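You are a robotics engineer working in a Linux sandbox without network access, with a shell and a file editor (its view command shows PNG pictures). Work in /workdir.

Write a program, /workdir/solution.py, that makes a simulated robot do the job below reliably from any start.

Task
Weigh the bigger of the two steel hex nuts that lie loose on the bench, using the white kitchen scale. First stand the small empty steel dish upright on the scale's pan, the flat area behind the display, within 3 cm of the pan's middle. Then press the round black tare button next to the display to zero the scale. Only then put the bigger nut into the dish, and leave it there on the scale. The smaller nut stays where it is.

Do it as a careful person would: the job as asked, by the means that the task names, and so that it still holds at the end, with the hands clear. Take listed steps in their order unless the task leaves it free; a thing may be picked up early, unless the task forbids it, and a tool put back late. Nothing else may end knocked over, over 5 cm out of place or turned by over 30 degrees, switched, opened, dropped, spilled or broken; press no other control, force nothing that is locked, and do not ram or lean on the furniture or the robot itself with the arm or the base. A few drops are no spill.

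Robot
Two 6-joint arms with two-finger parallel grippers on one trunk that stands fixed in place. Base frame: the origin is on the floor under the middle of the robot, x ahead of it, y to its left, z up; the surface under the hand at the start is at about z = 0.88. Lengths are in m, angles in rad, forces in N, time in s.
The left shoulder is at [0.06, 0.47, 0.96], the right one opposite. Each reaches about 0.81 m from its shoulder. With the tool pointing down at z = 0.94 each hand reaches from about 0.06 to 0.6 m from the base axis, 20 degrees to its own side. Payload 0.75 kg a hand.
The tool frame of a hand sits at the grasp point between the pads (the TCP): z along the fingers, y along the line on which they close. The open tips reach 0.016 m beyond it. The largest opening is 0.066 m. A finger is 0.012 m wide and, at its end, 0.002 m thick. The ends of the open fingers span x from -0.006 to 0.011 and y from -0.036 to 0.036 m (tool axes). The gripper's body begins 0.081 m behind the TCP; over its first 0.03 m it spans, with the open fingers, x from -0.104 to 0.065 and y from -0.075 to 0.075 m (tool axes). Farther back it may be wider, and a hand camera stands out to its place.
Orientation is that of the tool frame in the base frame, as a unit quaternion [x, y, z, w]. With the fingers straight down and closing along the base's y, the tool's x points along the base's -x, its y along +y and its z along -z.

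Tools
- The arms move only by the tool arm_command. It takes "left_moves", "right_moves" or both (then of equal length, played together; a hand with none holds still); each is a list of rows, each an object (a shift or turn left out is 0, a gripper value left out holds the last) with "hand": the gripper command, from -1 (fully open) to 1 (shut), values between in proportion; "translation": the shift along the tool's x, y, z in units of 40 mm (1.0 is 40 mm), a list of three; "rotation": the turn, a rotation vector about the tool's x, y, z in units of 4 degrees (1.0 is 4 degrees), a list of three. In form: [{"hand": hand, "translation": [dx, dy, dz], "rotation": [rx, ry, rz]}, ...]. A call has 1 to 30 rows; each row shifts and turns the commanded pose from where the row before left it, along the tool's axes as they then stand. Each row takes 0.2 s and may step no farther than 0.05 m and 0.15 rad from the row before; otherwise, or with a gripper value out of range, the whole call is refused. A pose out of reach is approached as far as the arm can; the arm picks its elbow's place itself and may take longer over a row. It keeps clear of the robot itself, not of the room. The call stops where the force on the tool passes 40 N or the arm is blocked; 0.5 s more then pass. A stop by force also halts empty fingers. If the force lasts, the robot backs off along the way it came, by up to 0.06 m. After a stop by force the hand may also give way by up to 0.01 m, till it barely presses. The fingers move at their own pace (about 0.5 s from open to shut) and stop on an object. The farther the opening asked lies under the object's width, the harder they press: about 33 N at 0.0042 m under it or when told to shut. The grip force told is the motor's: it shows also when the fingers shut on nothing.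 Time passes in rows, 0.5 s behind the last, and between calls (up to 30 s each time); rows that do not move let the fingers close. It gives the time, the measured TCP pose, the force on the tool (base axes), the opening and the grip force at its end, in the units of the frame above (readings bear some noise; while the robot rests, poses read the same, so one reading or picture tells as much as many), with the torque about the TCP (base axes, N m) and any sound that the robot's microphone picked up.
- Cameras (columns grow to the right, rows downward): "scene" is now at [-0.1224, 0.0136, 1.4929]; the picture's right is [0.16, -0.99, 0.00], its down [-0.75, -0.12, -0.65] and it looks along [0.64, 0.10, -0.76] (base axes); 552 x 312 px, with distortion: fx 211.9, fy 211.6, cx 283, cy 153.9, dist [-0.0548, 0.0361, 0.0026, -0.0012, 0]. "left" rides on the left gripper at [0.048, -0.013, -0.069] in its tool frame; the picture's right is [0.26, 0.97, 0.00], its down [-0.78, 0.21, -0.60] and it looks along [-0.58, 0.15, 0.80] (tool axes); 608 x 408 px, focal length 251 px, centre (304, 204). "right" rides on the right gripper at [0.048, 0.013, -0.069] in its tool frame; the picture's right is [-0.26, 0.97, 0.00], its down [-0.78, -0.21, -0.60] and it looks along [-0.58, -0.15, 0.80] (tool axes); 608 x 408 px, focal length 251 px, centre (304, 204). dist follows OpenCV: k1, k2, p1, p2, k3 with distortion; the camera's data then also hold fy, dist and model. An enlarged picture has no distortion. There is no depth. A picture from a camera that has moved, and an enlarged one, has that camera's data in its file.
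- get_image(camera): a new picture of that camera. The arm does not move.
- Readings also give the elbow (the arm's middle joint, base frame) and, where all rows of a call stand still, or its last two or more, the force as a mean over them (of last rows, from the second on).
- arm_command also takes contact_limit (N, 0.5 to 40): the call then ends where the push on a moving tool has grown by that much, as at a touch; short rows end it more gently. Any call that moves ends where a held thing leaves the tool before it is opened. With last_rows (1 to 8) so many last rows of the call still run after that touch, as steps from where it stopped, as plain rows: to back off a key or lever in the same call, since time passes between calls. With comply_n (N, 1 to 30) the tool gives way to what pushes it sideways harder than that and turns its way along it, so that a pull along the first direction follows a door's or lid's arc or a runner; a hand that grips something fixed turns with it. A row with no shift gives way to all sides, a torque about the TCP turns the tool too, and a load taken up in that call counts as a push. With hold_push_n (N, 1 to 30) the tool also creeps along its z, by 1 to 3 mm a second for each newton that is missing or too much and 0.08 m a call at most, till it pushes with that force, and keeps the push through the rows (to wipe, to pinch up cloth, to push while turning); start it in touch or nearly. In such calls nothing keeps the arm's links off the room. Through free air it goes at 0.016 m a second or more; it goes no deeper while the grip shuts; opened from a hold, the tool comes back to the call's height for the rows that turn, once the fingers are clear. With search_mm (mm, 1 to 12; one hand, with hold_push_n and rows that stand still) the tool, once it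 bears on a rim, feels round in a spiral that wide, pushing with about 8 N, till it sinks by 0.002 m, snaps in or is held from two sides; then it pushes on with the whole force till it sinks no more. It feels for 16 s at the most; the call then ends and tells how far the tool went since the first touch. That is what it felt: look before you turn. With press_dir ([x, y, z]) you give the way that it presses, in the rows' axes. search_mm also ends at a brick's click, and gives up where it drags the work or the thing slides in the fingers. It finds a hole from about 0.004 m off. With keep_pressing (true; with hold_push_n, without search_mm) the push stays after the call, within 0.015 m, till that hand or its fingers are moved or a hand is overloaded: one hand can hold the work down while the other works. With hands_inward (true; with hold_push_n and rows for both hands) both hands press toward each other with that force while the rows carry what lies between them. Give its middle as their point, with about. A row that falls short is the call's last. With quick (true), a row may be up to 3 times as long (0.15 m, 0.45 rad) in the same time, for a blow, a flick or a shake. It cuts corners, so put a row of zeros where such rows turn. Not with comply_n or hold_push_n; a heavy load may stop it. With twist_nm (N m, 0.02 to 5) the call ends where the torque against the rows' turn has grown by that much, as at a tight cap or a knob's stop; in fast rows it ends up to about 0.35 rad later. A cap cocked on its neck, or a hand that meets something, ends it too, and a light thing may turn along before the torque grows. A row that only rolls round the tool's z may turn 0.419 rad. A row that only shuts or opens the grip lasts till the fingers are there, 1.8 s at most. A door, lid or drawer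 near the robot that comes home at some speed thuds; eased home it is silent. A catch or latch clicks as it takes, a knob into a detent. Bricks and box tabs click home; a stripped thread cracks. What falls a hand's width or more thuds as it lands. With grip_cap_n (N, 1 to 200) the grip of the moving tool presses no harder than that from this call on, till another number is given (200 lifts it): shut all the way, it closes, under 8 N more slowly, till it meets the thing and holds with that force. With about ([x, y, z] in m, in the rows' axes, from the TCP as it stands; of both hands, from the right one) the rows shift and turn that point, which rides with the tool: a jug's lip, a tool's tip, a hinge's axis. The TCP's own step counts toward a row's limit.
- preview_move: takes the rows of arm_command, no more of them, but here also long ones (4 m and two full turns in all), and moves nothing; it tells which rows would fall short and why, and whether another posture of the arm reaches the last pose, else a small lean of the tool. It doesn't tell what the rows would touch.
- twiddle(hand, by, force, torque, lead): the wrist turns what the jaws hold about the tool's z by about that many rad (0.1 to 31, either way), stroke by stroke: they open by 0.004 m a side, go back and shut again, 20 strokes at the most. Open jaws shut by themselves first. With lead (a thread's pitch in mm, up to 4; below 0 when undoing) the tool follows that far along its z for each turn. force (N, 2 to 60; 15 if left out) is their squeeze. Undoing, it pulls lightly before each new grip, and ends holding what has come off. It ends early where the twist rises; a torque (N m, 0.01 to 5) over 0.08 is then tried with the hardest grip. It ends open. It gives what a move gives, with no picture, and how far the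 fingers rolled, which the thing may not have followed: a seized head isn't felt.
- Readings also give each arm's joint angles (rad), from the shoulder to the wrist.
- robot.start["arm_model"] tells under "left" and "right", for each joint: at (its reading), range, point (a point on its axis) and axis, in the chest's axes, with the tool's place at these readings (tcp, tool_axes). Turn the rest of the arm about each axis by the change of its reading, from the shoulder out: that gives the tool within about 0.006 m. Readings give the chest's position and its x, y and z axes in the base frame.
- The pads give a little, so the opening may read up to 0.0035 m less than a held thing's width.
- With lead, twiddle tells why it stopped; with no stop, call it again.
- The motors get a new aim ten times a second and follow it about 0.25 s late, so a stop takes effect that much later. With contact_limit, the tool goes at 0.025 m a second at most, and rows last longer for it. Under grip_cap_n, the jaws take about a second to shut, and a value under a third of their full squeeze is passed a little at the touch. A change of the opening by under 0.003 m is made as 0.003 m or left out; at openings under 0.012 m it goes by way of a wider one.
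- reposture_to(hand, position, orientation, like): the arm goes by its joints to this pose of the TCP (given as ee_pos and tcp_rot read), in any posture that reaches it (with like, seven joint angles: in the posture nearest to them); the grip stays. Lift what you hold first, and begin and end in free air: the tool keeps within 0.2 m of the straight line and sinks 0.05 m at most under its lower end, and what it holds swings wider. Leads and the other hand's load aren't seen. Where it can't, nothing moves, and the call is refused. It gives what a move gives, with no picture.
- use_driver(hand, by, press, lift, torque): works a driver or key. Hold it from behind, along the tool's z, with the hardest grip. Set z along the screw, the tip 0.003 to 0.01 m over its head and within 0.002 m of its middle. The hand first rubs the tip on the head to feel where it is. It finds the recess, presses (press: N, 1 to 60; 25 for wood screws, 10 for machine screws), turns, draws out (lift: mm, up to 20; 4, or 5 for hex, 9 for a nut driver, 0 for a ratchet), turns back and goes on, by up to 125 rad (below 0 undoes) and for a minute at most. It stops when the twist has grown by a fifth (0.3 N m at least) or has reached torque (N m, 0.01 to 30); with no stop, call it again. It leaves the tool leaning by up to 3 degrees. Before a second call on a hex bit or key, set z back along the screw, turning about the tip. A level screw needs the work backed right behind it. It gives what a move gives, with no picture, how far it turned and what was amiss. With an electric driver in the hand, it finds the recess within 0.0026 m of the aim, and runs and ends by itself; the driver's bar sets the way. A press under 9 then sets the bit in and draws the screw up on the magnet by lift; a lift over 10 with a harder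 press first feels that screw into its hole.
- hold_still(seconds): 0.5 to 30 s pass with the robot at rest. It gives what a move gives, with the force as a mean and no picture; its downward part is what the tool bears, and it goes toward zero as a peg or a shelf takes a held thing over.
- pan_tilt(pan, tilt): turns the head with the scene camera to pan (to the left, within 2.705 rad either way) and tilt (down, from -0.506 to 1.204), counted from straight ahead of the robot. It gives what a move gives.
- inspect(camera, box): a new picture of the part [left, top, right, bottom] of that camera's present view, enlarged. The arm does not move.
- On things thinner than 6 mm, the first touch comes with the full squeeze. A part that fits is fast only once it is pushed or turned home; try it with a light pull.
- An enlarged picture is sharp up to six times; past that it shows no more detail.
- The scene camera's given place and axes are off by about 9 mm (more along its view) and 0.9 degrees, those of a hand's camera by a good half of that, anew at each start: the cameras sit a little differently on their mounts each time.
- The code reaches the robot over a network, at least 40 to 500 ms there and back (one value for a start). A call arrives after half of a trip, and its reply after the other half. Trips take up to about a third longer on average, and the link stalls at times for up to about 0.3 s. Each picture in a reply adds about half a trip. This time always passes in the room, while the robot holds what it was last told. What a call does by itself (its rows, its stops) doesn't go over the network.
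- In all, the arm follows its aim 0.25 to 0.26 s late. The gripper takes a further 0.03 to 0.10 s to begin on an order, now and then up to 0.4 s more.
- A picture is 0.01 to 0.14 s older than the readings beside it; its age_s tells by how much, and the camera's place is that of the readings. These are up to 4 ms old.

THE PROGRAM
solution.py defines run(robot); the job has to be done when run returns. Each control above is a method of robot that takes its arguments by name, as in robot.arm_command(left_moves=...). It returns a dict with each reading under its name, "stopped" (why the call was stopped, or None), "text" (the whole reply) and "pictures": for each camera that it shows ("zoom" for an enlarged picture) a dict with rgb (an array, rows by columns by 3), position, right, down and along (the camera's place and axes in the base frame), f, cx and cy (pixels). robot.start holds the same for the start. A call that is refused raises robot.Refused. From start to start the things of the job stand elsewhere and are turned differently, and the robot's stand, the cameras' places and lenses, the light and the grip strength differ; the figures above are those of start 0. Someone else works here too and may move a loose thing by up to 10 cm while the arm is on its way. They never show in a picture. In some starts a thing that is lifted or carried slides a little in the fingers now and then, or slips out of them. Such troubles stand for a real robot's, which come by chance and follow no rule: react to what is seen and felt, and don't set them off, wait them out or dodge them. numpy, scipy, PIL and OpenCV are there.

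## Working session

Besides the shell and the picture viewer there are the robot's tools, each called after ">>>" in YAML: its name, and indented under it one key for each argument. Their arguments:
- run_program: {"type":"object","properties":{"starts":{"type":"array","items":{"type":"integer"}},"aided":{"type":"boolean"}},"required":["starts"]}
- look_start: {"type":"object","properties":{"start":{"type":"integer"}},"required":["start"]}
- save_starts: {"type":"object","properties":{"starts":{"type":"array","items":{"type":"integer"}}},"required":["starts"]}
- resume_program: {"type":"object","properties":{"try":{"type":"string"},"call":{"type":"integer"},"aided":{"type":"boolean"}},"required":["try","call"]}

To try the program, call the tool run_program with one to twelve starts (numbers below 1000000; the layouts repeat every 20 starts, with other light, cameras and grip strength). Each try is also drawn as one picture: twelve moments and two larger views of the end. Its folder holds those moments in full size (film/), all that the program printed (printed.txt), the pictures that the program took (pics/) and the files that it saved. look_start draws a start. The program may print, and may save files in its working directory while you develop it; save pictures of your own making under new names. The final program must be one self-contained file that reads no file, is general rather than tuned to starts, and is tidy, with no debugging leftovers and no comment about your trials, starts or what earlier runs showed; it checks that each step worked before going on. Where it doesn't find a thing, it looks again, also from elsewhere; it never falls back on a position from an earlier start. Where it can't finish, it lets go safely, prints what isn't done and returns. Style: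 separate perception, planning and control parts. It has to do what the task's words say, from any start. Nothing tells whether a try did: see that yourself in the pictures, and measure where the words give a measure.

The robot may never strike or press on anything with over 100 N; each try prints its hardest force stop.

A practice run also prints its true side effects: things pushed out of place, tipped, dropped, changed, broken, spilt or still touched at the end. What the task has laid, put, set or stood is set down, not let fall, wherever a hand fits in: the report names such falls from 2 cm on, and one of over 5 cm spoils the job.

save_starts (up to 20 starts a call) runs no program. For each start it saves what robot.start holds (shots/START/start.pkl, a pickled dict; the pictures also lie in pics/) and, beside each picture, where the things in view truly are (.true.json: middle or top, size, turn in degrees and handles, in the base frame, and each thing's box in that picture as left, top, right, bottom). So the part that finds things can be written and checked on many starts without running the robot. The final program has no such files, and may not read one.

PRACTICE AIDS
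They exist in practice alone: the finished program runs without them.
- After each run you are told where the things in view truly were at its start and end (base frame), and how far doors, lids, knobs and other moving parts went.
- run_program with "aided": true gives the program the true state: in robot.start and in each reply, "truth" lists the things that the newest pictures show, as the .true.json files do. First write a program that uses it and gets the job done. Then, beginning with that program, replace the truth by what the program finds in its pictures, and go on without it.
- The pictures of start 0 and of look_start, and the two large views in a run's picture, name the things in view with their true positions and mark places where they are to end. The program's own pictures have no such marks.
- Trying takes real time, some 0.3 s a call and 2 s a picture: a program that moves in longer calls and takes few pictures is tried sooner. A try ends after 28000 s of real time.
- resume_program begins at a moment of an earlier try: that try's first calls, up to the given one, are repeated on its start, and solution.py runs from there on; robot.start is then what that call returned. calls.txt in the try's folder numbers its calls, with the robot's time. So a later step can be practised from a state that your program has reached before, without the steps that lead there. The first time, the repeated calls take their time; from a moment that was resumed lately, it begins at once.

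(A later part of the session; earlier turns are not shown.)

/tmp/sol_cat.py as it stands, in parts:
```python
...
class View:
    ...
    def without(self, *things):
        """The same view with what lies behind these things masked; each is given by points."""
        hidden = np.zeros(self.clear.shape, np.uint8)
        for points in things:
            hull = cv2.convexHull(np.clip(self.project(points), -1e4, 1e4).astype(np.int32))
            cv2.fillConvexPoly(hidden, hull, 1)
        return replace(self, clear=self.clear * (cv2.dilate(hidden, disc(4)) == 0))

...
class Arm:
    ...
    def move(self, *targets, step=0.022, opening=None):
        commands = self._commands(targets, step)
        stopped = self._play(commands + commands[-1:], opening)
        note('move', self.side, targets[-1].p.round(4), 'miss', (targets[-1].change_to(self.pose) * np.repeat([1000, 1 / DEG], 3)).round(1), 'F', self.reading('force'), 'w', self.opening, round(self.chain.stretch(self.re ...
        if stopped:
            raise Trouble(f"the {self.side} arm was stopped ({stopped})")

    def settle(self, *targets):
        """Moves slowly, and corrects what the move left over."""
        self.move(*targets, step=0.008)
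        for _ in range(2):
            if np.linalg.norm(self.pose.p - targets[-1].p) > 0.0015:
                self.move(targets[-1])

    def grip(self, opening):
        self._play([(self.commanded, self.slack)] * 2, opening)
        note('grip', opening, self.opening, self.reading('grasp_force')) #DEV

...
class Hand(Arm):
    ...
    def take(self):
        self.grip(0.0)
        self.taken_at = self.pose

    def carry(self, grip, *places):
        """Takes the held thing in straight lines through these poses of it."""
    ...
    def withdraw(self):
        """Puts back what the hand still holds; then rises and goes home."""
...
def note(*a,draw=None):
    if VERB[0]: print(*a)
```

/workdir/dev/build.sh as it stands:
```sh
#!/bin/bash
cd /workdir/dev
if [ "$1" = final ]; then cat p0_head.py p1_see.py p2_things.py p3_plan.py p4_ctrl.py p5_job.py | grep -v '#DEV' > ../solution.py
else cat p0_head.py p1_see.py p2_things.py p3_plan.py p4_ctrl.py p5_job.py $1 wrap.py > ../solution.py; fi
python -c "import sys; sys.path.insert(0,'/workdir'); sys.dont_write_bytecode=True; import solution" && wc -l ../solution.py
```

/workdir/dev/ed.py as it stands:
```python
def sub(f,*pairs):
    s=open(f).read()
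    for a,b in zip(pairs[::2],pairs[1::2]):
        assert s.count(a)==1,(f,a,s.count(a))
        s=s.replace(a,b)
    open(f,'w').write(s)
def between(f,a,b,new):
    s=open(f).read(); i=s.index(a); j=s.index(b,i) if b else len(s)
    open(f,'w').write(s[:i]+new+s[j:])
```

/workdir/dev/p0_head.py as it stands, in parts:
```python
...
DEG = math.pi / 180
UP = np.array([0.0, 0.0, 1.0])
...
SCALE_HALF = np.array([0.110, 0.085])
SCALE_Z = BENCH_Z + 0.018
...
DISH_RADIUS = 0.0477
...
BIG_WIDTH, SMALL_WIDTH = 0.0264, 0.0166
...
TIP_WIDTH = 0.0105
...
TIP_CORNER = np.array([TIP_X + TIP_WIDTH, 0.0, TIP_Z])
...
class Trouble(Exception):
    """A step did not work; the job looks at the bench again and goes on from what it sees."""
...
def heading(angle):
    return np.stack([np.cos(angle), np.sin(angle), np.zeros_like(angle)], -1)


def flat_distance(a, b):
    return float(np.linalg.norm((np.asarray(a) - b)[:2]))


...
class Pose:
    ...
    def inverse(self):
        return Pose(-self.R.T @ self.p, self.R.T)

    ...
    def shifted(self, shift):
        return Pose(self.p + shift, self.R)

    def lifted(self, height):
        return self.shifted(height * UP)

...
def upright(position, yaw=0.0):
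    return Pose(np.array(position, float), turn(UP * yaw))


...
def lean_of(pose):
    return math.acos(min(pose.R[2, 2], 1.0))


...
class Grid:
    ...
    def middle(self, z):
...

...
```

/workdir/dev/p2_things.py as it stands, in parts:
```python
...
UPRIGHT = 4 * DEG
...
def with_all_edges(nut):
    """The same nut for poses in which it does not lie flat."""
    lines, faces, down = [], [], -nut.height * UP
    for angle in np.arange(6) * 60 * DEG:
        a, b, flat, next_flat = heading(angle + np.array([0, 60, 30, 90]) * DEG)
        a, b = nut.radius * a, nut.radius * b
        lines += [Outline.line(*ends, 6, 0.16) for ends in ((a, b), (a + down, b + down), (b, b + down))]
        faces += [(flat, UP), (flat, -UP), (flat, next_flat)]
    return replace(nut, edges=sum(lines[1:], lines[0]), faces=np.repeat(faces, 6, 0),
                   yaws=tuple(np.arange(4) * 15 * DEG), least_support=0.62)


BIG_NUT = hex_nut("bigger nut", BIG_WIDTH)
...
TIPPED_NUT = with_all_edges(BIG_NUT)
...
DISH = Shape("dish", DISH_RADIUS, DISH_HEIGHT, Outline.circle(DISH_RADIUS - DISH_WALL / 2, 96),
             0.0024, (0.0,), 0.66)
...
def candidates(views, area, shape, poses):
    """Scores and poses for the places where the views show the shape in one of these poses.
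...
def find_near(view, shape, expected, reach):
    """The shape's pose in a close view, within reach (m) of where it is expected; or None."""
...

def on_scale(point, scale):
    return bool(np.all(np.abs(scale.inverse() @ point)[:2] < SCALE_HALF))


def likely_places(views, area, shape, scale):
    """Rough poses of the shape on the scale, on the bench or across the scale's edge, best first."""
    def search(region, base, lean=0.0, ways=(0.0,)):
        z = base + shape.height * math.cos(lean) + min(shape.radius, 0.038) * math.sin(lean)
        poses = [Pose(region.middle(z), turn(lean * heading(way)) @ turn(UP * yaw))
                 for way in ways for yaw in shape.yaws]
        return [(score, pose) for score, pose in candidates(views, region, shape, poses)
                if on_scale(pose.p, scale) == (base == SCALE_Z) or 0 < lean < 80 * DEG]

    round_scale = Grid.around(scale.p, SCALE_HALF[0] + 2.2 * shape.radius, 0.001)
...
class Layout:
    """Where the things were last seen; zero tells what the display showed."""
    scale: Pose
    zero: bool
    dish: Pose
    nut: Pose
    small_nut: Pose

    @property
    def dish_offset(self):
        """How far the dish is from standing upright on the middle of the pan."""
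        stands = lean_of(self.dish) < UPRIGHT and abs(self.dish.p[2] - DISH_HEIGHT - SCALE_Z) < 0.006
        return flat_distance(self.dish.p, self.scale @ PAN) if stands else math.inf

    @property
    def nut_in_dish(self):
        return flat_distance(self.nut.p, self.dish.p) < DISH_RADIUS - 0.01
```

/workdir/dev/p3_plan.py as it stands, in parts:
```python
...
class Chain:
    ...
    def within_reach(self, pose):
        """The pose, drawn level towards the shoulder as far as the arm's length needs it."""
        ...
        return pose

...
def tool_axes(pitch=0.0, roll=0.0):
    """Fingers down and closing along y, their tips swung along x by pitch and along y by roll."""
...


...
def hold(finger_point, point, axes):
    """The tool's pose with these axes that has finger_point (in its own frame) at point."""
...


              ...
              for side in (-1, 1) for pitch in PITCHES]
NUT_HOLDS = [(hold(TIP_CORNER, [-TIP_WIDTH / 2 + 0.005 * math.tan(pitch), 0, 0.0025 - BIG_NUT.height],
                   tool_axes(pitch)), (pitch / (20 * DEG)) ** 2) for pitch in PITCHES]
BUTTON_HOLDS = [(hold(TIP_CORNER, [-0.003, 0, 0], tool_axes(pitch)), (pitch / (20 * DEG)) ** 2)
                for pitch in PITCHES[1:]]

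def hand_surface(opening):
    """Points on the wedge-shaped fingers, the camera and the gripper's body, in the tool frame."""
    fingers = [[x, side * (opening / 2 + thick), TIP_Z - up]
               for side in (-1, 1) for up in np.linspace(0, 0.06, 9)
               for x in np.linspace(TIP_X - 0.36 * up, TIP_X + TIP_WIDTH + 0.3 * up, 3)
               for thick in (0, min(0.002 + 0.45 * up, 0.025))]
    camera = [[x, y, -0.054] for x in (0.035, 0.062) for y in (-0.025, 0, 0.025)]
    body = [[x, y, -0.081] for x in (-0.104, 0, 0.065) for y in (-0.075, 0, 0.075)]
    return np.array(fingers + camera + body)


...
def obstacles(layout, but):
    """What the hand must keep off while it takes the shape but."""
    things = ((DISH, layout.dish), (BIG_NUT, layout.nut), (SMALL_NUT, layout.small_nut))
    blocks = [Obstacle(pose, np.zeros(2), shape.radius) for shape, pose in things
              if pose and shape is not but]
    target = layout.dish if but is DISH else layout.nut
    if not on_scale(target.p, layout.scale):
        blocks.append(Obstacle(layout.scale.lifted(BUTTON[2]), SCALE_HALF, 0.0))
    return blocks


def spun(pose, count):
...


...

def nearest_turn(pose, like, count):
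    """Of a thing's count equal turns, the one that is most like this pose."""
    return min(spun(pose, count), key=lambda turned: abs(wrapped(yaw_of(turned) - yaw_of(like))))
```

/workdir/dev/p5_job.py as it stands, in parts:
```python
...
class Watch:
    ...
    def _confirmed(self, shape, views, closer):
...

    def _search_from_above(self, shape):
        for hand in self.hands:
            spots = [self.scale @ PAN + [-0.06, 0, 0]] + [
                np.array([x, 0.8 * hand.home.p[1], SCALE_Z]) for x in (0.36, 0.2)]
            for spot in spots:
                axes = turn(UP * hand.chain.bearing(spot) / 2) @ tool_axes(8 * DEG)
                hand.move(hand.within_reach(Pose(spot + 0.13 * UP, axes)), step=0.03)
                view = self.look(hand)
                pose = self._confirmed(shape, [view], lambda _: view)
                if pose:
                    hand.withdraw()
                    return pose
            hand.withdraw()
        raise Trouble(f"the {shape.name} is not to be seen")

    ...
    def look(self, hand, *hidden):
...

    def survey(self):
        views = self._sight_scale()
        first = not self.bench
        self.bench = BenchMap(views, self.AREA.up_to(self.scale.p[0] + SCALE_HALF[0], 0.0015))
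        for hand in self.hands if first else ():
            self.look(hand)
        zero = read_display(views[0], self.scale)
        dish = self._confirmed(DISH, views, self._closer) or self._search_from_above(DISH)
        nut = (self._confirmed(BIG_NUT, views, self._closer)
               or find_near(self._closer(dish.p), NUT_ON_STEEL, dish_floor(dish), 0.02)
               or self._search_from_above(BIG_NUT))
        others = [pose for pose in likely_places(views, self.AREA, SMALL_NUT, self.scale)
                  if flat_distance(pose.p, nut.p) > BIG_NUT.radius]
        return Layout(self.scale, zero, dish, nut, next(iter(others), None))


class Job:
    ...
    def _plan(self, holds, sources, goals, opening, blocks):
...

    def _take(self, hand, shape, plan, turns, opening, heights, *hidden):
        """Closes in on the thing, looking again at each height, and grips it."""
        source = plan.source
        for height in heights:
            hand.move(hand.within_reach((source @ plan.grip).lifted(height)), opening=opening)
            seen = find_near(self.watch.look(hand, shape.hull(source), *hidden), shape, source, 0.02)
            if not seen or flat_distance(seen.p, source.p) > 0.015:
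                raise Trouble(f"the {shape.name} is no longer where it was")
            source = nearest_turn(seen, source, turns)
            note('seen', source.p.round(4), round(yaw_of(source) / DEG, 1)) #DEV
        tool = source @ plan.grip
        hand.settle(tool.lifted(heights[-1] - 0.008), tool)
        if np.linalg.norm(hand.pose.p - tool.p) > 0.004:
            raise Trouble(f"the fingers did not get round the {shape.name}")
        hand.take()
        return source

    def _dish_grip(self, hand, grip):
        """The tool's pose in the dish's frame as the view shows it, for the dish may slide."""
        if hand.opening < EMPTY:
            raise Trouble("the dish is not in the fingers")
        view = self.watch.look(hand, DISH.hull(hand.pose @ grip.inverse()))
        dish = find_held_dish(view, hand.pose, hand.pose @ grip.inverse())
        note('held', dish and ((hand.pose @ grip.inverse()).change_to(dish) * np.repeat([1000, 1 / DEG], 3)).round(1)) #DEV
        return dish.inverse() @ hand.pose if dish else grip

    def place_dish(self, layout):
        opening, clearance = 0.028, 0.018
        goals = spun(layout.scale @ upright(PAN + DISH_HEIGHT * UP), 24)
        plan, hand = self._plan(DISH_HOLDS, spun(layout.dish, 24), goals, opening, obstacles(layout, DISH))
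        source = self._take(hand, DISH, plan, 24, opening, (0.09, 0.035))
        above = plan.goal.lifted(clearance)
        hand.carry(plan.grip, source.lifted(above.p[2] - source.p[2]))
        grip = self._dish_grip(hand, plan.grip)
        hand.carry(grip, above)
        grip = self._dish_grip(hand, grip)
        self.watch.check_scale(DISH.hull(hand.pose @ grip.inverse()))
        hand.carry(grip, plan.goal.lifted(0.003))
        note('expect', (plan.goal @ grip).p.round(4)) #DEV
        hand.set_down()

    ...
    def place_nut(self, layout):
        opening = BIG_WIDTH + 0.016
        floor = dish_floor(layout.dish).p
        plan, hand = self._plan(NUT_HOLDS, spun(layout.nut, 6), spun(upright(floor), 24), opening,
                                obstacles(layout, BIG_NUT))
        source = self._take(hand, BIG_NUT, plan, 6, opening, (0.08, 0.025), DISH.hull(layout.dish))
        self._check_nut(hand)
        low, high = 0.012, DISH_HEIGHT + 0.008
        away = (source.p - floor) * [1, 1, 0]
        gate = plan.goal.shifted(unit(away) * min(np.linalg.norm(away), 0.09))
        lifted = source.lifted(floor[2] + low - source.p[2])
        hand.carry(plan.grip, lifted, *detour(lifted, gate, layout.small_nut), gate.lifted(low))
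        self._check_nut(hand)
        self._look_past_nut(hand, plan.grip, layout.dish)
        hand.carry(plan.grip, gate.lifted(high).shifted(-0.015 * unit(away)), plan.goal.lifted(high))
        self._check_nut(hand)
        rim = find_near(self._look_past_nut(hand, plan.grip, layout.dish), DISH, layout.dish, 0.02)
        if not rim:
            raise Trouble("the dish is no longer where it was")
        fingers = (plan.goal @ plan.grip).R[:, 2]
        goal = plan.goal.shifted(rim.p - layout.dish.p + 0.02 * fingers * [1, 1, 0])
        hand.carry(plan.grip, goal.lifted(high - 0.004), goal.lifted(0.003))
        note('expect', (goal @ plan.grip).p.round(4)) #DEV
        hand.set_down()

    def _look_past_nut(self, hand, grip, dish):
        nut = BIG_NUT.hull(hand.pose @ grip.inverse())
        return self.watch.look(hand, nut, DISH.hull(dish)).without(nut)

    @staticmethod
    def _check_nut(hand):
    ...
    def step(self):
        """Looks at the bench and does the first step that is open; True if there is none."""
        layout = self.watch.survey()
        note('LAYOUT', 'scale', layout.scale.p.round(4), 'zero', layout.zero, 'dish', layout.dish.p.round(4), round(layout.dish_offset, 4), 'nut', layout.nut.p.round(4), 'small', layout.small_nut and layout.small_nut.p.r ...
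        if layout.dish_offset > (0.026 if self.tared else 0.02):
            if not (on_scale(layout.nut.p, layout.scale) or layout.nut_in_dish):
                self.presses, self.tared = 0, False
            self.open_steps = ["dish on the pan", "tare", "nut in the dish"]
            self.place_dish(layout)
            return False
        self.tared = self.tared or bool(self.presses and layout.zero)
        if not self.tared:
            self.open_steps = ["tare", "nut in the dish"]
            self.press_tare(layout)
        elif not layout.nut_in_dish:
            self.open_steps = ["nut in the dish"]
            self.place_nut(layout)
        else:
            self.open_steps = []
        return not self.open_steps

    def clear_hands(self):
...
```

```bash
cd /workdir/dev && cat > e6.py <<'E'
from ed import *
sub('p2_things.py',
"least_support=0.62)","least_support=0.75)",
'''def on_scale(point, scale):
    return bool(np.all(np.abs(scale.inverse() @ point)[:2] < SCALE_HALF))
''','''def off_scale(point, scale):
    """How far a point lies outside the scale's edge; below zero over the scale."""
    return float(np.max(np.abs(scale.inverse() @ point)[:2] - SCALE_HALF))
''',
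'''    def search(region, base, lean=0.0, ways=(0.0,)):
''','''    def can_rest(pose, base, lean):
        off = off_scale(pose.p, scale)
        return abs(off) < shape.radius if 0 < lean < 80 * DEG else (off < 0) == (base == SCALE_Z)

    def search(region, base, lean=0.0, ways=(0.0,)):
''',
'''        return [(score, pose) for score, pose in candidates(views, region, shape, poses)
                if on_scale(pose.p, scale) == (base == SCALE_Z) or 0 < lean < 80 * DEG]
''','''        return [(score, pose) for score, pose in candidates(views, region, shape, poses)
                if can_rest(pose, base, lean)]
''',
'''    @property
    def nut_in_dish(self):
''','''    @property
    def nut_shape(self):
        return BIG_NUT if lean_of(self.nut) < UPRIGHT else TIPPED_NUT

    @property
    def nut_in_dish(self):
''')
sub('p3_plan.py',
'''NUT_HOLDS = [(hold(TIP_CORNER, [-TIP_WIDTH / 2 + 0.005 * math.tan(pitch), 0, 0.0025 - BIG_NUT.height],
                   tool_axes(pitch)), (pitch / (20 * DEG)) ** 2) for pitch in PITCHES]
''','',
'''def hand_surface(opening):''','''def nut_holds(tip_height, offsets):
    """Holds with the fingertips this far over the nut's underside, and this far off its middle."""
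    return [(hold(TIP_CORNER, [offset - TIP_WIDTH / 2 + 0.005 * math.tan(pitch), 0,
                               tip_height - BIG_NUT.height], tool_axes(pitch)),
             (pitch / (20 * DEG)) ** 2 + (offset / 0.003) ** 2)
            for pitch in PITCHES for offset in offsets]


def ways_to_take(nut):
    """The holds for the bigger nut, and the poses of a flat nut that they refer to."""
    if lean_of(nut) < UPRIGHT:
        return nut_holds(0.0025, [0]), spun(nut, 6)
    hull, axis = BIG_NUT.hull(nut), nut.R[:, 2]
    stance = upright(np.r_[hull.mean(0)[:2], hull[:, 2].min() + BIG_NUT.height],
                     math.atan2(axis[1], axis[0]))
    return nut_holds(0.009, [-0.004, 0, 0.004]), spun(stance, 2)


def hand_surface(opening):''',
"if not on_scale(target.p, layout.scale):","if off_scale(target.p, layout.scale) > -0.005:")
between('p3_plan.py','\n\ndef nearest_turn',None,'')
between('p5_job.py','    def _take(','    def _dish_grip','''    def _take(self, hand, shape, pose, plan, opening, heights, *hidden):
        """Closes in on the thing, looking again at each height, and grips it; returns its frame."""
        tool = plan.source @ plan.grip
        for height in heights:
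            hand.move(hand.within_reach(tool.lifted(height)), opening=opening)
            seen = find_near(self.watch.look(hand, shape.hull(pose), *hidden), shape, pose, 0.02)
            if not seen or flat_distance(seen.p, pose.p) > 0.015:
                raise Trouble(f"the {shape.name} is no longer where it was")
            tool, pose = tool.shifted(seen.p - pose.p), seen
            note('seen', pose.p.round(4), round(lean_of(pose) / DEG, 1)) #DEV
        hand.settle(tool.lifted(heights[-1] - 0.008), tool)
        if np.linalg.norm(hand.pose.p - tool.p) > 0.004:
            raise Trouble(f"the fingers did not get round the {shape.name}")
        hand.take()
        return tool @ plan.grip.inverse()

''')
sub('p5_job.py',
"self._take(hand, DISH, plan, 24, opening,","self._take(hand, DISH, layout.dish, plan, opening,",
'''        plan, hand = self._plan(NUT_HOLDS, spun(layout.nut, 6), spun(upright(floor), 24), opening,
                                obstacles(layout, BIG_NUT))
        source = self._take(hand, BIG_NUT, plan, 6, opening, (0.08, 0.025), DISH.hull(layout.dish))
''','''        plan, hand = self._plan(*ways_to_take(layout.nut), spun(upright(floor), 24), opening,
                                obstacles(layout, BIG_NUT))
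        source = self._take(hand, layout.nut_shape, layout.nut, plan, opening, (0.08, 0.025),
                            DISH.hull(layout.dish))
        held = BIG_NUT.hull((plan.source @ plan.grip).inverse() @ layout.nut)
''',
"        self._look_past_nut(hand, plan.grip, layout.dish)\n","        self.watch.look(hand, hand.pose @ held, DISH.hull(layout.dish))\n",
"        rim = find_near(self._look_past_nut(hand, plan.grip, layout.dish), DISH, layout.dish, 0.02)\n",
"""        view = self.watch.look(hand, hand.pose @ held, DISH.hull(layout.dish))
        rim = find_near(view.without(hand.pose @ held), DISH, layout.dish, 0.02)
""",
'''    def _look_past_nut(self, hand, grip, dish):
        nut = BIG_NUT.hull(hand.pose @ grip.inverse())
        return self.watch.look(hand, nut, DISH.hull(dish)).without(nut)

''','',
"if not (on_scale(layout.nut.p, layout.scale) or layout.nut_in_dish):","if off_scale(layout.nut.p, layout.scale) > 0 and not layout.nut_in_dish:",
'''        else:
            self.open_steps = []
''','''        elif layout.zero:
            raise Trouble("the display shows zero with the nut in the dish")
        else:
            self.open_steps = []
''',
'''               or self._search_from_above(BIG_NUT))''','''               or self._confirmed(TIPPED_NUT, views, self._closer)
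               or self._search_from_above(BIG_NUT, TIPPED_NUT))''',
"def _search_from_above(self, shape):","def _search_from_above(self, *shapes):",
'''                pose = self._confirmed(shape, [view], lambda _: view)
                if pose:
                    hand.withdraw()
                    return pose
''','''                for shape in shapes:
                    pose = self._confirmed(shape, [view], lambda _: view)
                    if pose:
                        hand.withdraw()
                        return pose
''',
'raise Trouble(f"the {shape.name} is not to be seen")','raise Trouble(f"the {shapes[0].name} is not to be seen")')
E
python e6.py && cat > x_drop.py <<'E'

# ---- experiment: the nut is let go over the scale's edge / the dish's rim until it tips; then the job goes on
_place=Job.place_nut
MODE='edge'
def place(self,layout):
    self.drops=getattr(self,'drops',0)
    rng=np.random.default_rng(int(layout.nut.p[0]*1e5)+self.drops)
    print('nut',(layout.scale.inverse()@layout.nut.p).round(3),round(lean_of(layout.nut)/DEG))
    if layout.nut_shape is TIPPED_NUT or self.drops>=6: return _place(self,layout)
    self.drops+=1; self.tried=[]
    opening=BIG_WIDTH+0.016
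    if MODE=='edge': spot=layout.scale@np.array([rng.uniform(-.06,.06),0.085+rng.uniform(0.0,0.005),BIG_NUT.height+.0155])
    else: spot=layout.dish.p+heading(rng.uniform(1.2,2.4))*(DISH_RADIUS+rng.uniform(-0.004,0.004))+(BIG_NUT.height+.0115)*UP
    plan,hand=self._plan(*ways_to_take(layout.nut),spun(upright(spot),24),opening,obstacles(layout,BIG_NUT))
    source=self._take(hand,BIG_NUT,layout.nut,plan,opening,(0.08,0.025),DISH.hull(layout.dish))
    hand.carry(plan.grip,source.lifted(spot[2]-source.p[2]),plan.goal)
    print('  let go at',(layout.scale.inverse()@(hand.pose@plan.grip.inverse()).p).round(3))
    hand.grip(0.055); hand.taken_at=None
Job.place_nut=place
E
./build.sh x_drop.py
```

```text
1505 ../solution.py
```

>>> run_program:
  starts: [2,14,19,15]
  aided: true

```text
start 2: the program ran to its end; ended at 256 s after 148 calls; force stops 0; side effects: none; picture: runs/018_start2/film.png
truly, at the start (base frame, m): grit dish middle [0.311, -0.253, 0.898], turned -113.0 degrees; kitchen scale pan top [0.358, 0.06, 0.898], turned -90.0 degrees; kitchen scale tare button middle [0.254, 0.005, 0.899], slid to -0.0 (shut 0.0, open 0.002); m-sixteen hex nut middle [0.251, 0.201, 0.886], turned -7.0 degrees; kitchen scale middle [0.34, 0.06, 0.889], turned -90.0 degrees; right wire nail middle [0.51, 0.155, 0.926], slid to 0.0 (shut 0.0, open 0.016); left wire nail middle [0.51, 0.225, 0.926], slid to 0.0 (shut 0.0, open 0.016); nailed rail middle [0.51, 0.19, 0.897], turned -90.0 degrees; m-ten hex nut middle [0.36, 0.31, 0.884], turned -90.0 degrees; plywood feeder base middle [0.52, -0.21, 0.886], turned -87.0 degrees; mesh vent frame middle [0.545, -0.01, 0.889], turned -92.0 degrees; beech peg middle [0.59, 0.19, 0.926], slid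 to 0.0 (shut 0.0, open 0.014); pegged joint middle [0.59, 0.19, 0.9], turned -90.0 degrees; beech makers plaque middle [0.51, -0.37, 0.887], turned -93.0 degrees; screwed cleat middle [0.51, 0.36, 0.897], turned -90.0 degrees; staple gun lever middle [0.698, 0.007, 0.996], turned to -0.0 degrees (shut 0.0, open 20.0)
truly, at the end (base frame, m): grit dish middle [0.359, 0.06, 0.916], turned -96.0 degrees; kitchen scale pan top [0.358, 0.06, 0.898], turned -90.0 degrees; kitchen scale tare button middle [0.254, 0.005, 0.899], slid to -0.0 (shut 0.0, open 0.002); m-sixteen hex nut middle [0.359, 0.053, 0.917], turned 29.0 degrees; m-ten hex nut middle [0.36, 0.31, 0.884], turned -90.0 degrees; screwed cleat middle [0.51, 0.36, 0.897], turned -90.0 degrees; beech makers plaque middle [0.51, -0.37, 0.887], turned -93.0 degrees; nailed rail middle [0.51, 0.19, 0.897], turned -90.0 degrees; plywood feeder base middle [0.52, -0.21, 0.886], turned -87.0 degrees; old batten middle [0.585, 0.36, 0.897], turned -90.0 degrees; kitchen scale middle [0.34, 0.06, 0.889], turned -90.0 degrees; pegged joint middle [0.59, 0.19, 0.9], turned -90.0 degrees; rough ramp board middle [0.33, -0.62, 0.889], turned 0.0 degrees; rough spare door middle [0.535, 0.56, 0.886], turned -88.0 degrees; oak sample middle [0.56, -0.54, 0.892], turned 0.0 degrees; glue gun switch middle [0.654, -0.26, 0.921], turned to -0.0 degrees (shut 0.0, open 60.0)
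truly, parts that move: kitchen scale tare button slides from 0 (shut) to 2 (open) mm: -0 at the start, -0 to 2 on the way, -0 at the end; right wire nail slides from 0 (shut) to 16 (open) mm: 0 at the start, 0 to 0 on the way, 0 at the end; left wire nail slides from 0 (shut) to 16 (open) mm: 0 at the start, 0 to 0 on the way, 0 at the end; beech peg slides from 0 (shut) to 14 (open) mm: 0 at the start, 0 to 0 on the way, 0 at the end; staple gun lever turns from 0 (shut) to 20 (open) degrees: -0 at the start, -0 to -0 on the way, -0 at the end; right wood screw slides from 0 (shut) to 18 (open) mm: -0 at the start, -0 to -0 on the way, -0 at the end; old screw slides from 0 (shut) to 18 (open) mm: 18 at the start, 18 to 18 on the way, 18 at the end; left wood screw slides from 0 (shut) to 18 (open) mm: -0 at the start, -0 to -0 on the way, -0 at the end
nut [-0.088  0.141 -0.005] 0
  let go at [-0.051  0.087  0.029]
nut [-0.049  0.125 -0.005] 0
  let go at [-0.017  0.088  0.029]
nut [-0.017  0.091 -0.002] 91
Done: the bigger nut lies in the dish on the tared scale.

start 14: the program ran to its end; ended at 159 s after 122 calls; force stops 0; side effects: none; picture: runs/018_start14/film.png
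truly, at the start (base frame, m): grit dish middle [0.326, -0.17, 0.898], turned 115.0 degrees; kitchen scale pan top [0.408, 0.06, 0.898], turned -90.0 degrees; kitchen scale tare button middle [0.304, 0.005, 0.899], slid to -0.0 (shut 0.0, open 0.002); m-sixteen hex nut middle [0.29, 0.325, 0.886], turned -133.0 degrees; kitchen scale middle [0.39, 0.06, 0.889], turned -90.0 degrees; m-ten hex nut middle [0.41, 0.31, 0.884], turned -90.0 degrees; nailed rail middle [0.56, 0.19, 0.897], turned -90.0 degrees; plywood feeder base middle [0.57, -0.21, 0.886], turned -87.0 degrees; right wood screw middle [0.56, 0.32, 0.925], slid to -0.0 (shut 0.0, open 0.018); mesh vent frame middle [0.595, -0.01, 0.889], turned -92.0 degrees; beech peg middle [0.64, 0.19, 0.926], slid to 0.0 (shut 0.0, open 0.014); screwed cleat middle [0.56, 0.36, 0.897], turned -90.0 degrees; beech makers plaque middle [0.56, -0.37, 0.887], turned -93.0 degrees; left wood screw middle [0.56, 0.4, 0.925], slid to -0.0 (shut 0.0, open 0.018); pegged joint middle [0.64, 0.19, 0.9], turned -90.0 degrees
truly, at the end (base frame, m): grit dish middle [0.409, 0.062, 0.916], turned 99.0 degrees; kitchen scale pan top [0.408, 0.06, 0.898], turned -90.0 degrees; kitchen scale tare button middle [0.304, 0.005, 0.899], slid to -0.0 (shut 0.0, open 0.002); m-sixteen hex nut middle [0.413, 0.06, 0.917], turned -150.0 degrees; m-ten hex nut middle [0.41, 0.31, 0.884], turned -90.0 degrees; screwed cleat middle [0.56, 0.36, 0.897], turned -90.0 degrees; beech makers plaque middle [0.56, -0.37, 0.887], turned -93.0 degrees; nailed rail middle [0.56, 0.19, 0.897], turned -90.0 degrees; plywood feeder base middle [0.57, -0.21, 0.886], turned -87.0 degrees; rough ramp board middle [0.38, -0.62, 0.889], turned 0.0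 degrees; kitchen scale middle [0.39, 0.06, 0.889], turned -90.0 degrees; old batten middle [0.635, 0.36, 0.897], turned -90.0 degrees; pegged joint middle [0.64, 0.19, 0.9], turned -90.0 degrees; oak sample middle [0.61, -0.54, 0.892], turned 0.0 degrees; rough spare door middle [0.585, 0.56, 0.886], turned -88.0 degrees; glue gun switch middle [0.704, -0.26, 0.921], turned to -0.0 degrees (shut 0.0, open 60.0)
truly, parts that move: kitchen scale tare button slides from 0 (shut) to 2 (open) mm: -0 at the start, -0 to 2 on the way, -0 at the end; right wood screw slides from 0 (shut) to 18 (open) mm: -0 at the start, -0 to -0 on the way, -0 at the end; beech peg slides from 0 (shut) to 14 (open) mm: 0 at the start, 0 to 0 on the way, 0 at the end; left wood screw slides from 0 (shut) to 18 (open) mm: -0 at the start, -0 to -0 on the way, -0 at the end; left wire nail slides from 0 (shut) to 16 (open) mm: 0 at the start, 0 to 0 on the way, 0 at the end; right wire nail slides from 0 (shut) to 16 (open) mm: 0 at the start, 0 to 0 on the way, 0 at the end; glue gun switch turns from 0 (shut) to 60 (open) degrees: -0 at the start, -0 to -0 on the way, -0 at the end; top right bench drawer slides from 0 (shut) to 421 (open) mm: 0 at the start, 0 to 0 on the way, 0 at the end
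nut [-0.099  0.266 -0.005] 0
  let go at [-0.05   0.087  0.029]
nut [-0.049  0.126 -0.005] 0
  let go at [-0.047  0.088  0.029]
nut [-0.046  0.13  -0.005] 0
  let go at [-0.032  0.084  0.029]
nut [-0.019  0.089 -0.002] 90
Done: the bigger nut lies in the dish on the tared scale.

start 19: the program ran to its end; ended at 206 s after 170 calls; force stops 0; side effects: none; picture: runs/018_start19/film.png
truly, at the start (base frame, m): grit dish middle [0.447, -0.217, 0.898], turned 120.0 degrees; kitchen scale pan top [0.408, 0.06, 0.898], turned -90.0 degrees; kitchen scale tare button middle [0.304, 0.005, 0.899], slid to -0.0 (shut 0.0, open 0.002); m-sixteen hex nut middle [0.307, 0.238, 0.886], turned -31.0 degrees; kitchen scale middle [0.39, 0.06, 0.889], turned -90.0 degrees; m-ten hex nut middle [0.41, 0.31, 0.884], turned -90.0 degrees; right wire nail middle [0.56, 0.155, 0.926], slid to 0.0 (shut 0.0, open 0.016); left wire nail middle [0.56, 0.225, 0.926], slid to 0.0 (shut 0.0, open 0.016); nailed rail middle [0.56, 0.19, 0.897], turned -90.0 degrees; mesh vent frame middle [0.595, -0.01, 0.889], turned -92.0 degrees; plywood feeder base middle [0.57, -0.21, 0.886], turned -87.0 degrees; right wood screw middle [0.56, 0.32, 0.925], slid to -0.0 (shut 0.0, open 0.018); beech peg middle [0.64, 0.19, 0.926], slid to 0.0 (shut 0.0, open 0.014); pegged joint middle [0.64, 0.19, 0.9], turned -90.0 degrees; screwed cleat middle [0.56, 0.36, 0.897], turned -90.0 degrees
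truly, at the end (base frame, m): grit dish middle [0.406, 0.066, 0.916], turned 119.0 degrees; kitchen scale pan top [0.408, 0.06, 0.898], turned -90.0 degrees; kitchen scale tare button middle [0.304, 0.005, 0.899], slid to -0.0 (shut 0.0, open 0.002); m-sixteen hex nut middle [0.406, 0.064, 0.908], turned -120.0 degrees; m-ten hex nut middle [0.41, 0.31, 0.884], turned -90.0 degrees; screwed cleat middle [0.56, 0.36, 0.897], turned -90.0 degrees; beech makers plaque middle [0.56, -0.37, 0.887], turned -93.0 degrees; nailed rail middle [0.56, 0.19, 0.897], turned -90.0 degrees; kitchen scale middle [0.39, 0.06, 0.889], turned -90.0 degrees; plywood feeder base middle [0.57, -0.21, 0.886], turned -87.0 degrees; rough ramp board middle [0.38, -0.62, 0.889], turned 0.0 degrees; old batten middle [0.635, 0.36, 0.897], turned -90.0 degrees; pegged joint middle [0.64, 0.19, 0.9], turned -90.0 degrees; rough spare door middle [0.585, 0.56, 0.886], turned -88.0 degrees; oak sample middle [0.61, -0.54, 0.892], turned 0.0 degrees
truly, parts that move: kitchen scale tare button slides from 0 (shut) to 2 (open) mm: -0 at the start, -0 to 2 on the way, -0 at the end; right wire nail slides from 0 (shut) to 16 (open) mm: 0 at the start, 0 to 0 on the way, 0 at the end; left wire nail slides from 0 (shut) to 16 (open) mm: 0 at the start, 0 to 0 on the way, 0 at the end; right wood screw slides from 0 (shut) to 18 (open) mm: -0 at the start, -0 to -0 on the way, -0 at the end; beech peg slides from 0 (shut) to 14 (open) mm: 0 at the start, 0 to 0 on the way, 0 at the end; left wood screw slides from 0 (shut) to 18 (open) mm: -0 at the start, -0 to -0 on the way, -0 at the end; glue gun switch turns from 0 (shut) to 60 (open) degrees: -0 at the start, -0 to -0 on the way, -0 at the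 end; glue gun trigger slides from 0 (shut) to 14 (open) mm: -0 at the start, -0 to -0 on the way, -0 at the end
nut [-0.082  0.179 -0.005] 0
Looking again: the left arm was stopped (stopped in row 9 (left hand): the held thing left the tool; the commanded pose is now the measured one).
nut [-0.054  0.147 -0.005] 0
  let go at [0.002 0.09  0.029]
nut [ 0.009  0.122 -0.005] 0
  let go at [0.035 0.088 0.029]
nut [ 0.036  0.12  -0.005] 0
  let go at [-0.022  0.086  0.029]
nut [-0.023  0.122 -0.005] 0
Looking again: the left arm was stopped (stopped in row 5 (left hand): the held thing left the tool; the commanded pose is now the measured one).
nut [-0.021  0.121 -0.005] 0
  let go at [-0.029  0.091  0.028]
nut [-0.028  0.128 -0.005] 0
Done: the bigger nut lies in the dish on the tared scale.

start 15: the program ran to its end; ended at 226 s after 157 calls; force stops 0; side effects: none; picture: runs/018_start15/film.png
truly, at the start (base frame, m): grit dish middle [0.427, -0.225, 0.898], turned 146.0 degrees; kitchen scale pan top [0.458, 0.01, 0.898], turned -90.0 degrees; kitchen scale tare button middle [0.354, -0.045, 0.899], slid to -0.0 (shut 0.0, open 0.002); m-sixteen hex nut middle [0.498, 0.254, 0.886], turned 178.0 degrees; kitchen scale middle [0.44, 0.01, 0.889], turned -90.0 degrees; m-ten hex nut middle [0.46, 0.26, 0.884], turned -90.0 degrees; right wire nail middle [0.61, 0.105, 0.926], slid to 0.0 (shut 0.0, open 0.016); left wire nail middle [0.61, 0.175, 0.926], slid to 0.0 (shut 0.0, open 0.016); nailed rail middle [0.61, 0.14, 0.897], turned -90.0 degrees; plywood feeder base middle [0.62, -0.26, 0.886], turned -87.0 degrees; right wood screw middle [0.61, 0.27, 0.925], slid to -0.0 (shut 0.0, open 0.018); mesh vent frame middle [0.645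, -0.06, 0.889], turned -92.0 degrees; beech makers plaque middle [0.61, -0.42, 0.887], turned -93.0 degrees; beech peg middle [0.69, 0.14, 0.926], slid to 0.0 (shut 0.0, open 0.014); screwed cleat middle [0.61, 0.31, 0.897], turned -90.0 degrees
truly, at the end (base frame, m): grit dish middle [0.458, 0.013, 0.916], turned 145.0 degrees; kitchen scale pan top [0.458, 0.01, 0.898], turned -90.0 degrees; kitchen scale tare button middle [0.354, -0.045, 0.899], slid to -0.0 (shut 0.0, open 0.002); m-sixteen hex nut middle [0.463, 0.005, 0.918], turned -135.0 degrees; screwed cleat middle [0.61, 0.31, 0.897], turned -90.0 degrees; beech makers plaque middle [0.61, -0.42, 0.887], turned -93.0 degrees; plywood feeder base middle [0.62, -0.26, 0.886], turned -87.0 degrees; rough ramp board middle [0.43, -0.67, 0.889], turned 0.0 degrees; nailed rail middle [0.61, 0.14, 0.897], turned -90.0 degrees; right wire nail middle [0.61, 0.105, 0.926], slid to 0.0 (shut 0.0, open 0.016); kitchen scale middle [0.44, 0.01, 0.889], turned -90.0 degrees; old batten middle [0.685, 0.31, 0.897], turned -90.0 degrees; rough spare door middle [0.635, 0.51, 0.886], turned -88.0 degrees
truly, parts that move: kitchen scale tare button slides from 0 (shut) to 2 (open) mm: -0 at the start, -0 to 2 on the way, -0 at the end; right wire nail slides from 0 (shut) to 16 (open) mm: 0 at the start, 0 to 0 on the way, 0 at the end; left wire nail slides from 0 (shut) to 16 (open) mm: 0 at the start, 0 to 0 on the way, 0 at the end; right wood screw slides from 0 (shut) to 18 (open) mm: -0 at the start, -0 to -0 on the way, -0 at the end; beech peg slides from 0 (shut) to 14 (open) mm: 0 at the start, 0 to 0 on the way, 0 at the end; left wood screw slides from 0 (shut) to 18 (open) mm: -0 at the start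, -0 to -0 on the way, -0 at the end; glue gun switch turns from 0 (shut) to 60 (open) degrees: -0 at the start, -0 to -0 on the way, -0 at the end; top right bench drawer slides from 0 (shut) to 421 (open) mm: 0 at the start, 0 to 0 on the way, 0 at the end
nut [ 0.059  0.244 -0.005] 0
Looking again: the left arm was stopped (stopped in row 5 (left hand): the held thing left the tool; the commanded pose is now the measured one).
nut [ 0.059  0.246 -0.005] 0
  let go at [0.056 0.086 0.027]
nut [ 0.05   0.125 -0.005] 0
  let go at [-0.009  0.089  0.026]
nut [-0.016  0.129 -0.005] 0
  let go at [-0.003  0.089  0.029]
nut [-0.002  0.122 -0.005] 0
  let go at [0.001 0.088 0.028]
nut [-0.002  0.098 -0.003] 90
Done: the bigger nut lies in the dish on the tared scale.
```

```bash
cd /workdir/dev && for s in 2 14 15; do echo == $s; tail -n 75 ../runs/018_start$s/notes.txt | grep -E "\] (fit bigger|likely bigger|seen|plan|grip|push|expect|released|LAYOUT)" | awk '!/fit bigger nut [0-9.]+ 0\.[0-3]/' | cut -c1-190; done; sed -i "s/^MODE='edge'/MODE='rim'/; s/if layout.nut_shape is TIPPED_NUT or self.drops>=6/if layout.nut_shape is TIPPED_NUT or self.drops>=4/" x_drop.py && ./build.sh x_drop.py
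```

```text
== 2
[108 183s] grip 0.0 0.0287 32.7
[110 188s] grip 0.055 0.0548 0.0
[117 194s] likely bigger nut [(0.42, array([0.341, 0.306, 0.893]), 0), (0.41, array([0.308, 0.157, 0.893]), 0), (0.4, array([0.496, 0.027, 0.893]), 0), (0.39, array([0.238, 0.053, 0.911]), 0
[121 194s] likely bigger nut [(0.71, array([ 0.503, -0.07 ,  0.895]), 90), (0.7, array([0.31 , 0.149, 0.895]), 90), (0.57, array([0.512, 0.041, 0.895]), 90), (0.56, array([0.545, 0.04 , 0.89
[122 194s] fit bigger nut 1.0 0.43 [-0.1 -0.6 -0.8] [ 2.  -1.1 -4.8]
[123 194s] fit bigger nut 1.0 0.9 [ 2.  -1.1 -0.2] [1.3 0.2 1.3]
[123 194s] LAYOUT scale [0.3303 0.058  0.898 ] zero True dish [0.3495 0.0578 0.9338] 0.0013 nut [0.3122 0.1492 0.8959] small [0.347 0.309 0.888]
[123 194s] plan left 5.2 yaws -89 -60 z [ 0.28  0.   -0.96]
[125 214s] fit bigger nut 1.0 0.85 [ 1.5  0.9 -0.6] [-0.6  0.3  0.5]
[125 214s] seen [0.3113 0.1495 0.8976] 90.1
[127 216s] fit bigger nut 0.79 0.96 [-1.4 -0.8  0.8] [ 0.2 -0.3 -0.2]
[127 216s] seen [0.3117 0.1484 0.896 ] 90.5
[129 221s] grip 0.0 0.0296 32.4
[134 232s] expect [0.35   0.0553 0.929 ]
[135 234s] push 2.5 [ 1.  -1.7 -3.8 -0.4 -0.5 -0. ] [0.3509 0.0537 0.9284] F [2.0, -3.9, 8.4] None
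[136 236s] grip 0.0376 0.0374 0.1
[136 236s] released [0.3507 0.0544 0.9268]
[143 242s] likely bigger nut [(0.44, array([0.341, 0.306, 0.893]), 0), (0.4, array([0.238, 0.04 , 0.911]), 0), (0.4, array([0.586, 0.026, 0.893]), 0), (0.39, array([0.239, 0.059, 0.911]), 0)
[146 242s] likely bigger nut [(0.7, array([ 0.503, -0.07 ,  0.895]), 90), (0.66, array([0.356, 0.047, 0.913]), 90), (0.58, array([0.36 , 0.046, 0.913]), 90), (0.57, array([0.512, 0.041, 0.89
[147 242s] fit bigger nut 1.0 0.43 [-0.1 -0.6 -0.8] [ 2.  -1.3 -4.9]
[148 242s] fit bigger nut 1.0 0.8 [-0.6  0.5  1.6] [ 0.1 -0.4 -0.3]
[148 242s] LAYOUT scale [0.3303 0.058  0.898 ] zero False dish [0.3494 0.0577 0.9339] 0.0013 nut [0.356  0.0458 0.9137] small [0.347 0.309 0.888]
== 14
[84 104s] fit bigger nut 1.0 0.98 [ 1.3 -0.7 -1.5] [-0.   0.  -0.1]
[84 104s] seen [0.3285 0.1966 0.894 ] 0.0
[86 107s] grip 0.0 0.0288 30.6
[88 111s] grip 0.055 0.0547 0.1
[95 116s] likely bigger nut [(0.41, array([0.389, 0.312, 0.893]), 0), (0.4, array([0.283, 0.063, 0.911]), 0), (0.38, array([0.522, 0.139, 0.893]), 0)]
[98 116s] likely bigger nut [(0.74, array([0.358, 0.155, 0.895]), 90), (0.71, array([0.342, 0.15 , 0.913]), 90), (0.57, array([ 0.569, -0.063,  0.895]), 90), (0.56, array([0.552, 0.048, 0.89
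[99 116s] fit bigger nut 1.0 0.8 [-0.2  0.4  0.2] [ 1.   3.4 -3.4]
[99 116s] LAYOUT scale [0.3771 0.0661 0.898 ] zero True dish [0.3965 0.0685 0.9338] 0.0026 nut [0.3577 0.1548 0.8956] small [0.396 0.317 0.888]
[99 116s] plan left 9.87 yaws -86 -60 z [ 0.28  0.   -0.96]
[101 130s] fit bigger nut 1.0 0.87 [ 0.2  2.9 -0.6] [-0.7 -0.1 -0.5]
[101 130s] seen [0.3561 0.1551 0.8985] 89.5
[103 131s] fit bigger nut 0.91 0.94 [-0.6 -0.7  0.1] [ 0.2 -0.3 -0.3]
[103 131s] seen [0.3564 0.1547 0.8977] 89.7
[105 134s] grip 0.0 0.0295 31.0
[110 142s] expect [0.3968 0.0656 0.9292]
[111 145s] push 2.5 [ 0.7 -0.8 -2.  -0.2 -0.2 -0.1] [0.3965 0.0661 0.9297] F [0.4, -0.9, 6.5] None
[112 146s] grip 0.0375 0.0375 0.2
[112 146s] released [0.3957 0.0661 0.9264]
[119 152s] likely bigger nut [(0.4, array([0.284, 0.049, 0.911]), 0), (0.39, array([0.389, 0.312, 0.893]), 0), (0.38, array([0.284, 0.069, 0.911]), 0), (0.37, array([0.386, 0.061, 0.911]), 0
[121 152s] likely bigger nut [(0.62, array([0.412, 0.062, 0.913]), 90), (0.59, array([ 0.569, -0.063,  0.895]), 90), (0.56, array([0.552, 0.048, 0.895]), 90), (0.55, array([0.403, 0.061, 0.9
[122 152s] fit bigger nut 1.0 0.91 [-2.3 -0.  -1.2] [  0.2   0.6 -14.8]
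[122 152s] LAYOUT scale [0.377  0.0661 0.898 ] zero False dish [0.3966 0.0683 0.9339] 0.0026 nut [0.409  0.0615 0.9126] small [0.396 0.317 0.888]
== 15
[117 160s] fit bigger nut 1.0 0.98 [ 0.7 -0.8 -1.5] [-0.   0.   0.1]
[117 160s] seen [0.4402 0.1334 0.8943] 0.1
[120 165s] grip 0.0 0.029 23.1
[122 169s] grip 0.055 0.055 0.1
[129 175s] likely bigger nut [(0.4, array([0.347, 0.008, 0.911]), 0), (0.39, array([0.348, 0.019, 0.911]), 0), (0.39, array([0.455, 0.258, 0.893]), 0), (0.38, array([ 0.277, -0.37 ,  0.893])
[130 175s] likely bigger nut [(0.67, array([0.432, 0.108, 0.895]), 90), (0.65, array([0.44 , 0.109, 0.895]), 90), (0.62, array([0.442, 0.109, 0.895]), 90), (0.6, array([0.437, 0.108, 0.9  ])
[131 175s] fit bigger nut 1.0 0.55 [ 1.7 -0.  -0.1] [-0.6  1.9 12.5]
[132 175s] fit bigger nut 1.0 0.98 [-0.2 -0.3  0.8] [-0.3 -5.3  3.2]
[132 175s] LAYOUT scale [0.4419 0.01   0.898 ] zero True dish [0.4609 0.0132 0.934 ] 0.0034 nut [0.4398 0.1082 0.895 ] small [0.463 0.26  0.888]
[132 175s] plan left 3.6 yaws -95 -45 z [ 0.41  0.   -0.91]
[134 190s] fit bigger nut 1.0 0.88 [ 0.1 -2.5  1.7] [-0.5  0.8  1.1]
[134 190s] seen [0.4426 0.1043 0.8924] 89.3
[136 192s] fit bigger nut 1.0 0.9 [ 0.6  0.2 -0.8] [-0.8  0.1 -0.1]
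[136 192s] seen [0.443  0.1027 0.8927] 88.6
[139 196s] grip 0.0 0.029 23.4
[144 207s] expect [0.4671 0.0061 0.9288]
[145 209s] push 2.5 [ 0.9 -0.6 -0.3 -0.2 -0.2  0.1] [0.4675 0.0041 0.9311] F [2.4, -4.0, 7.6] None
[146 210s] grip 0.037000000000000005 0.037 0.1
[146 210s] released [0.4666 0.0053 0.9286]
[153 216s] likely bigger nut [(0.41, array([0.455, 0.258, 0.893]), 0), (0.4, array([0.347, 0.014, 0.911]), 0), (0.39, array([ 0.345, -0.006,  0.911]), 0), (0.35, array([0.48 , 0.006, 0.911])
[156 216s] likely bigger nut [(0.73, array([0.474, 0.   , 0.913]), 90), (0.57, array([0.477, 0.   , 0.913]), 90), (0.52, array([0.427, 0.093, 0.913]), 90), (0.51, array([0.211, 0.041, 0.895]
[157 216s] fit bigger nut 1.0 0.8 [-0.3  1.   0.3] [ 0.4 -0.9 -0.2]
[157 216s] LAYOUT scale [0.4419 0.01   0.898 ] zero False dish [0.461  0.0131 0.9339] 0.0033 nut [0.4743 0.     0.9143] small [0.463 0.26  0.888]
1505 ../solution.py
```

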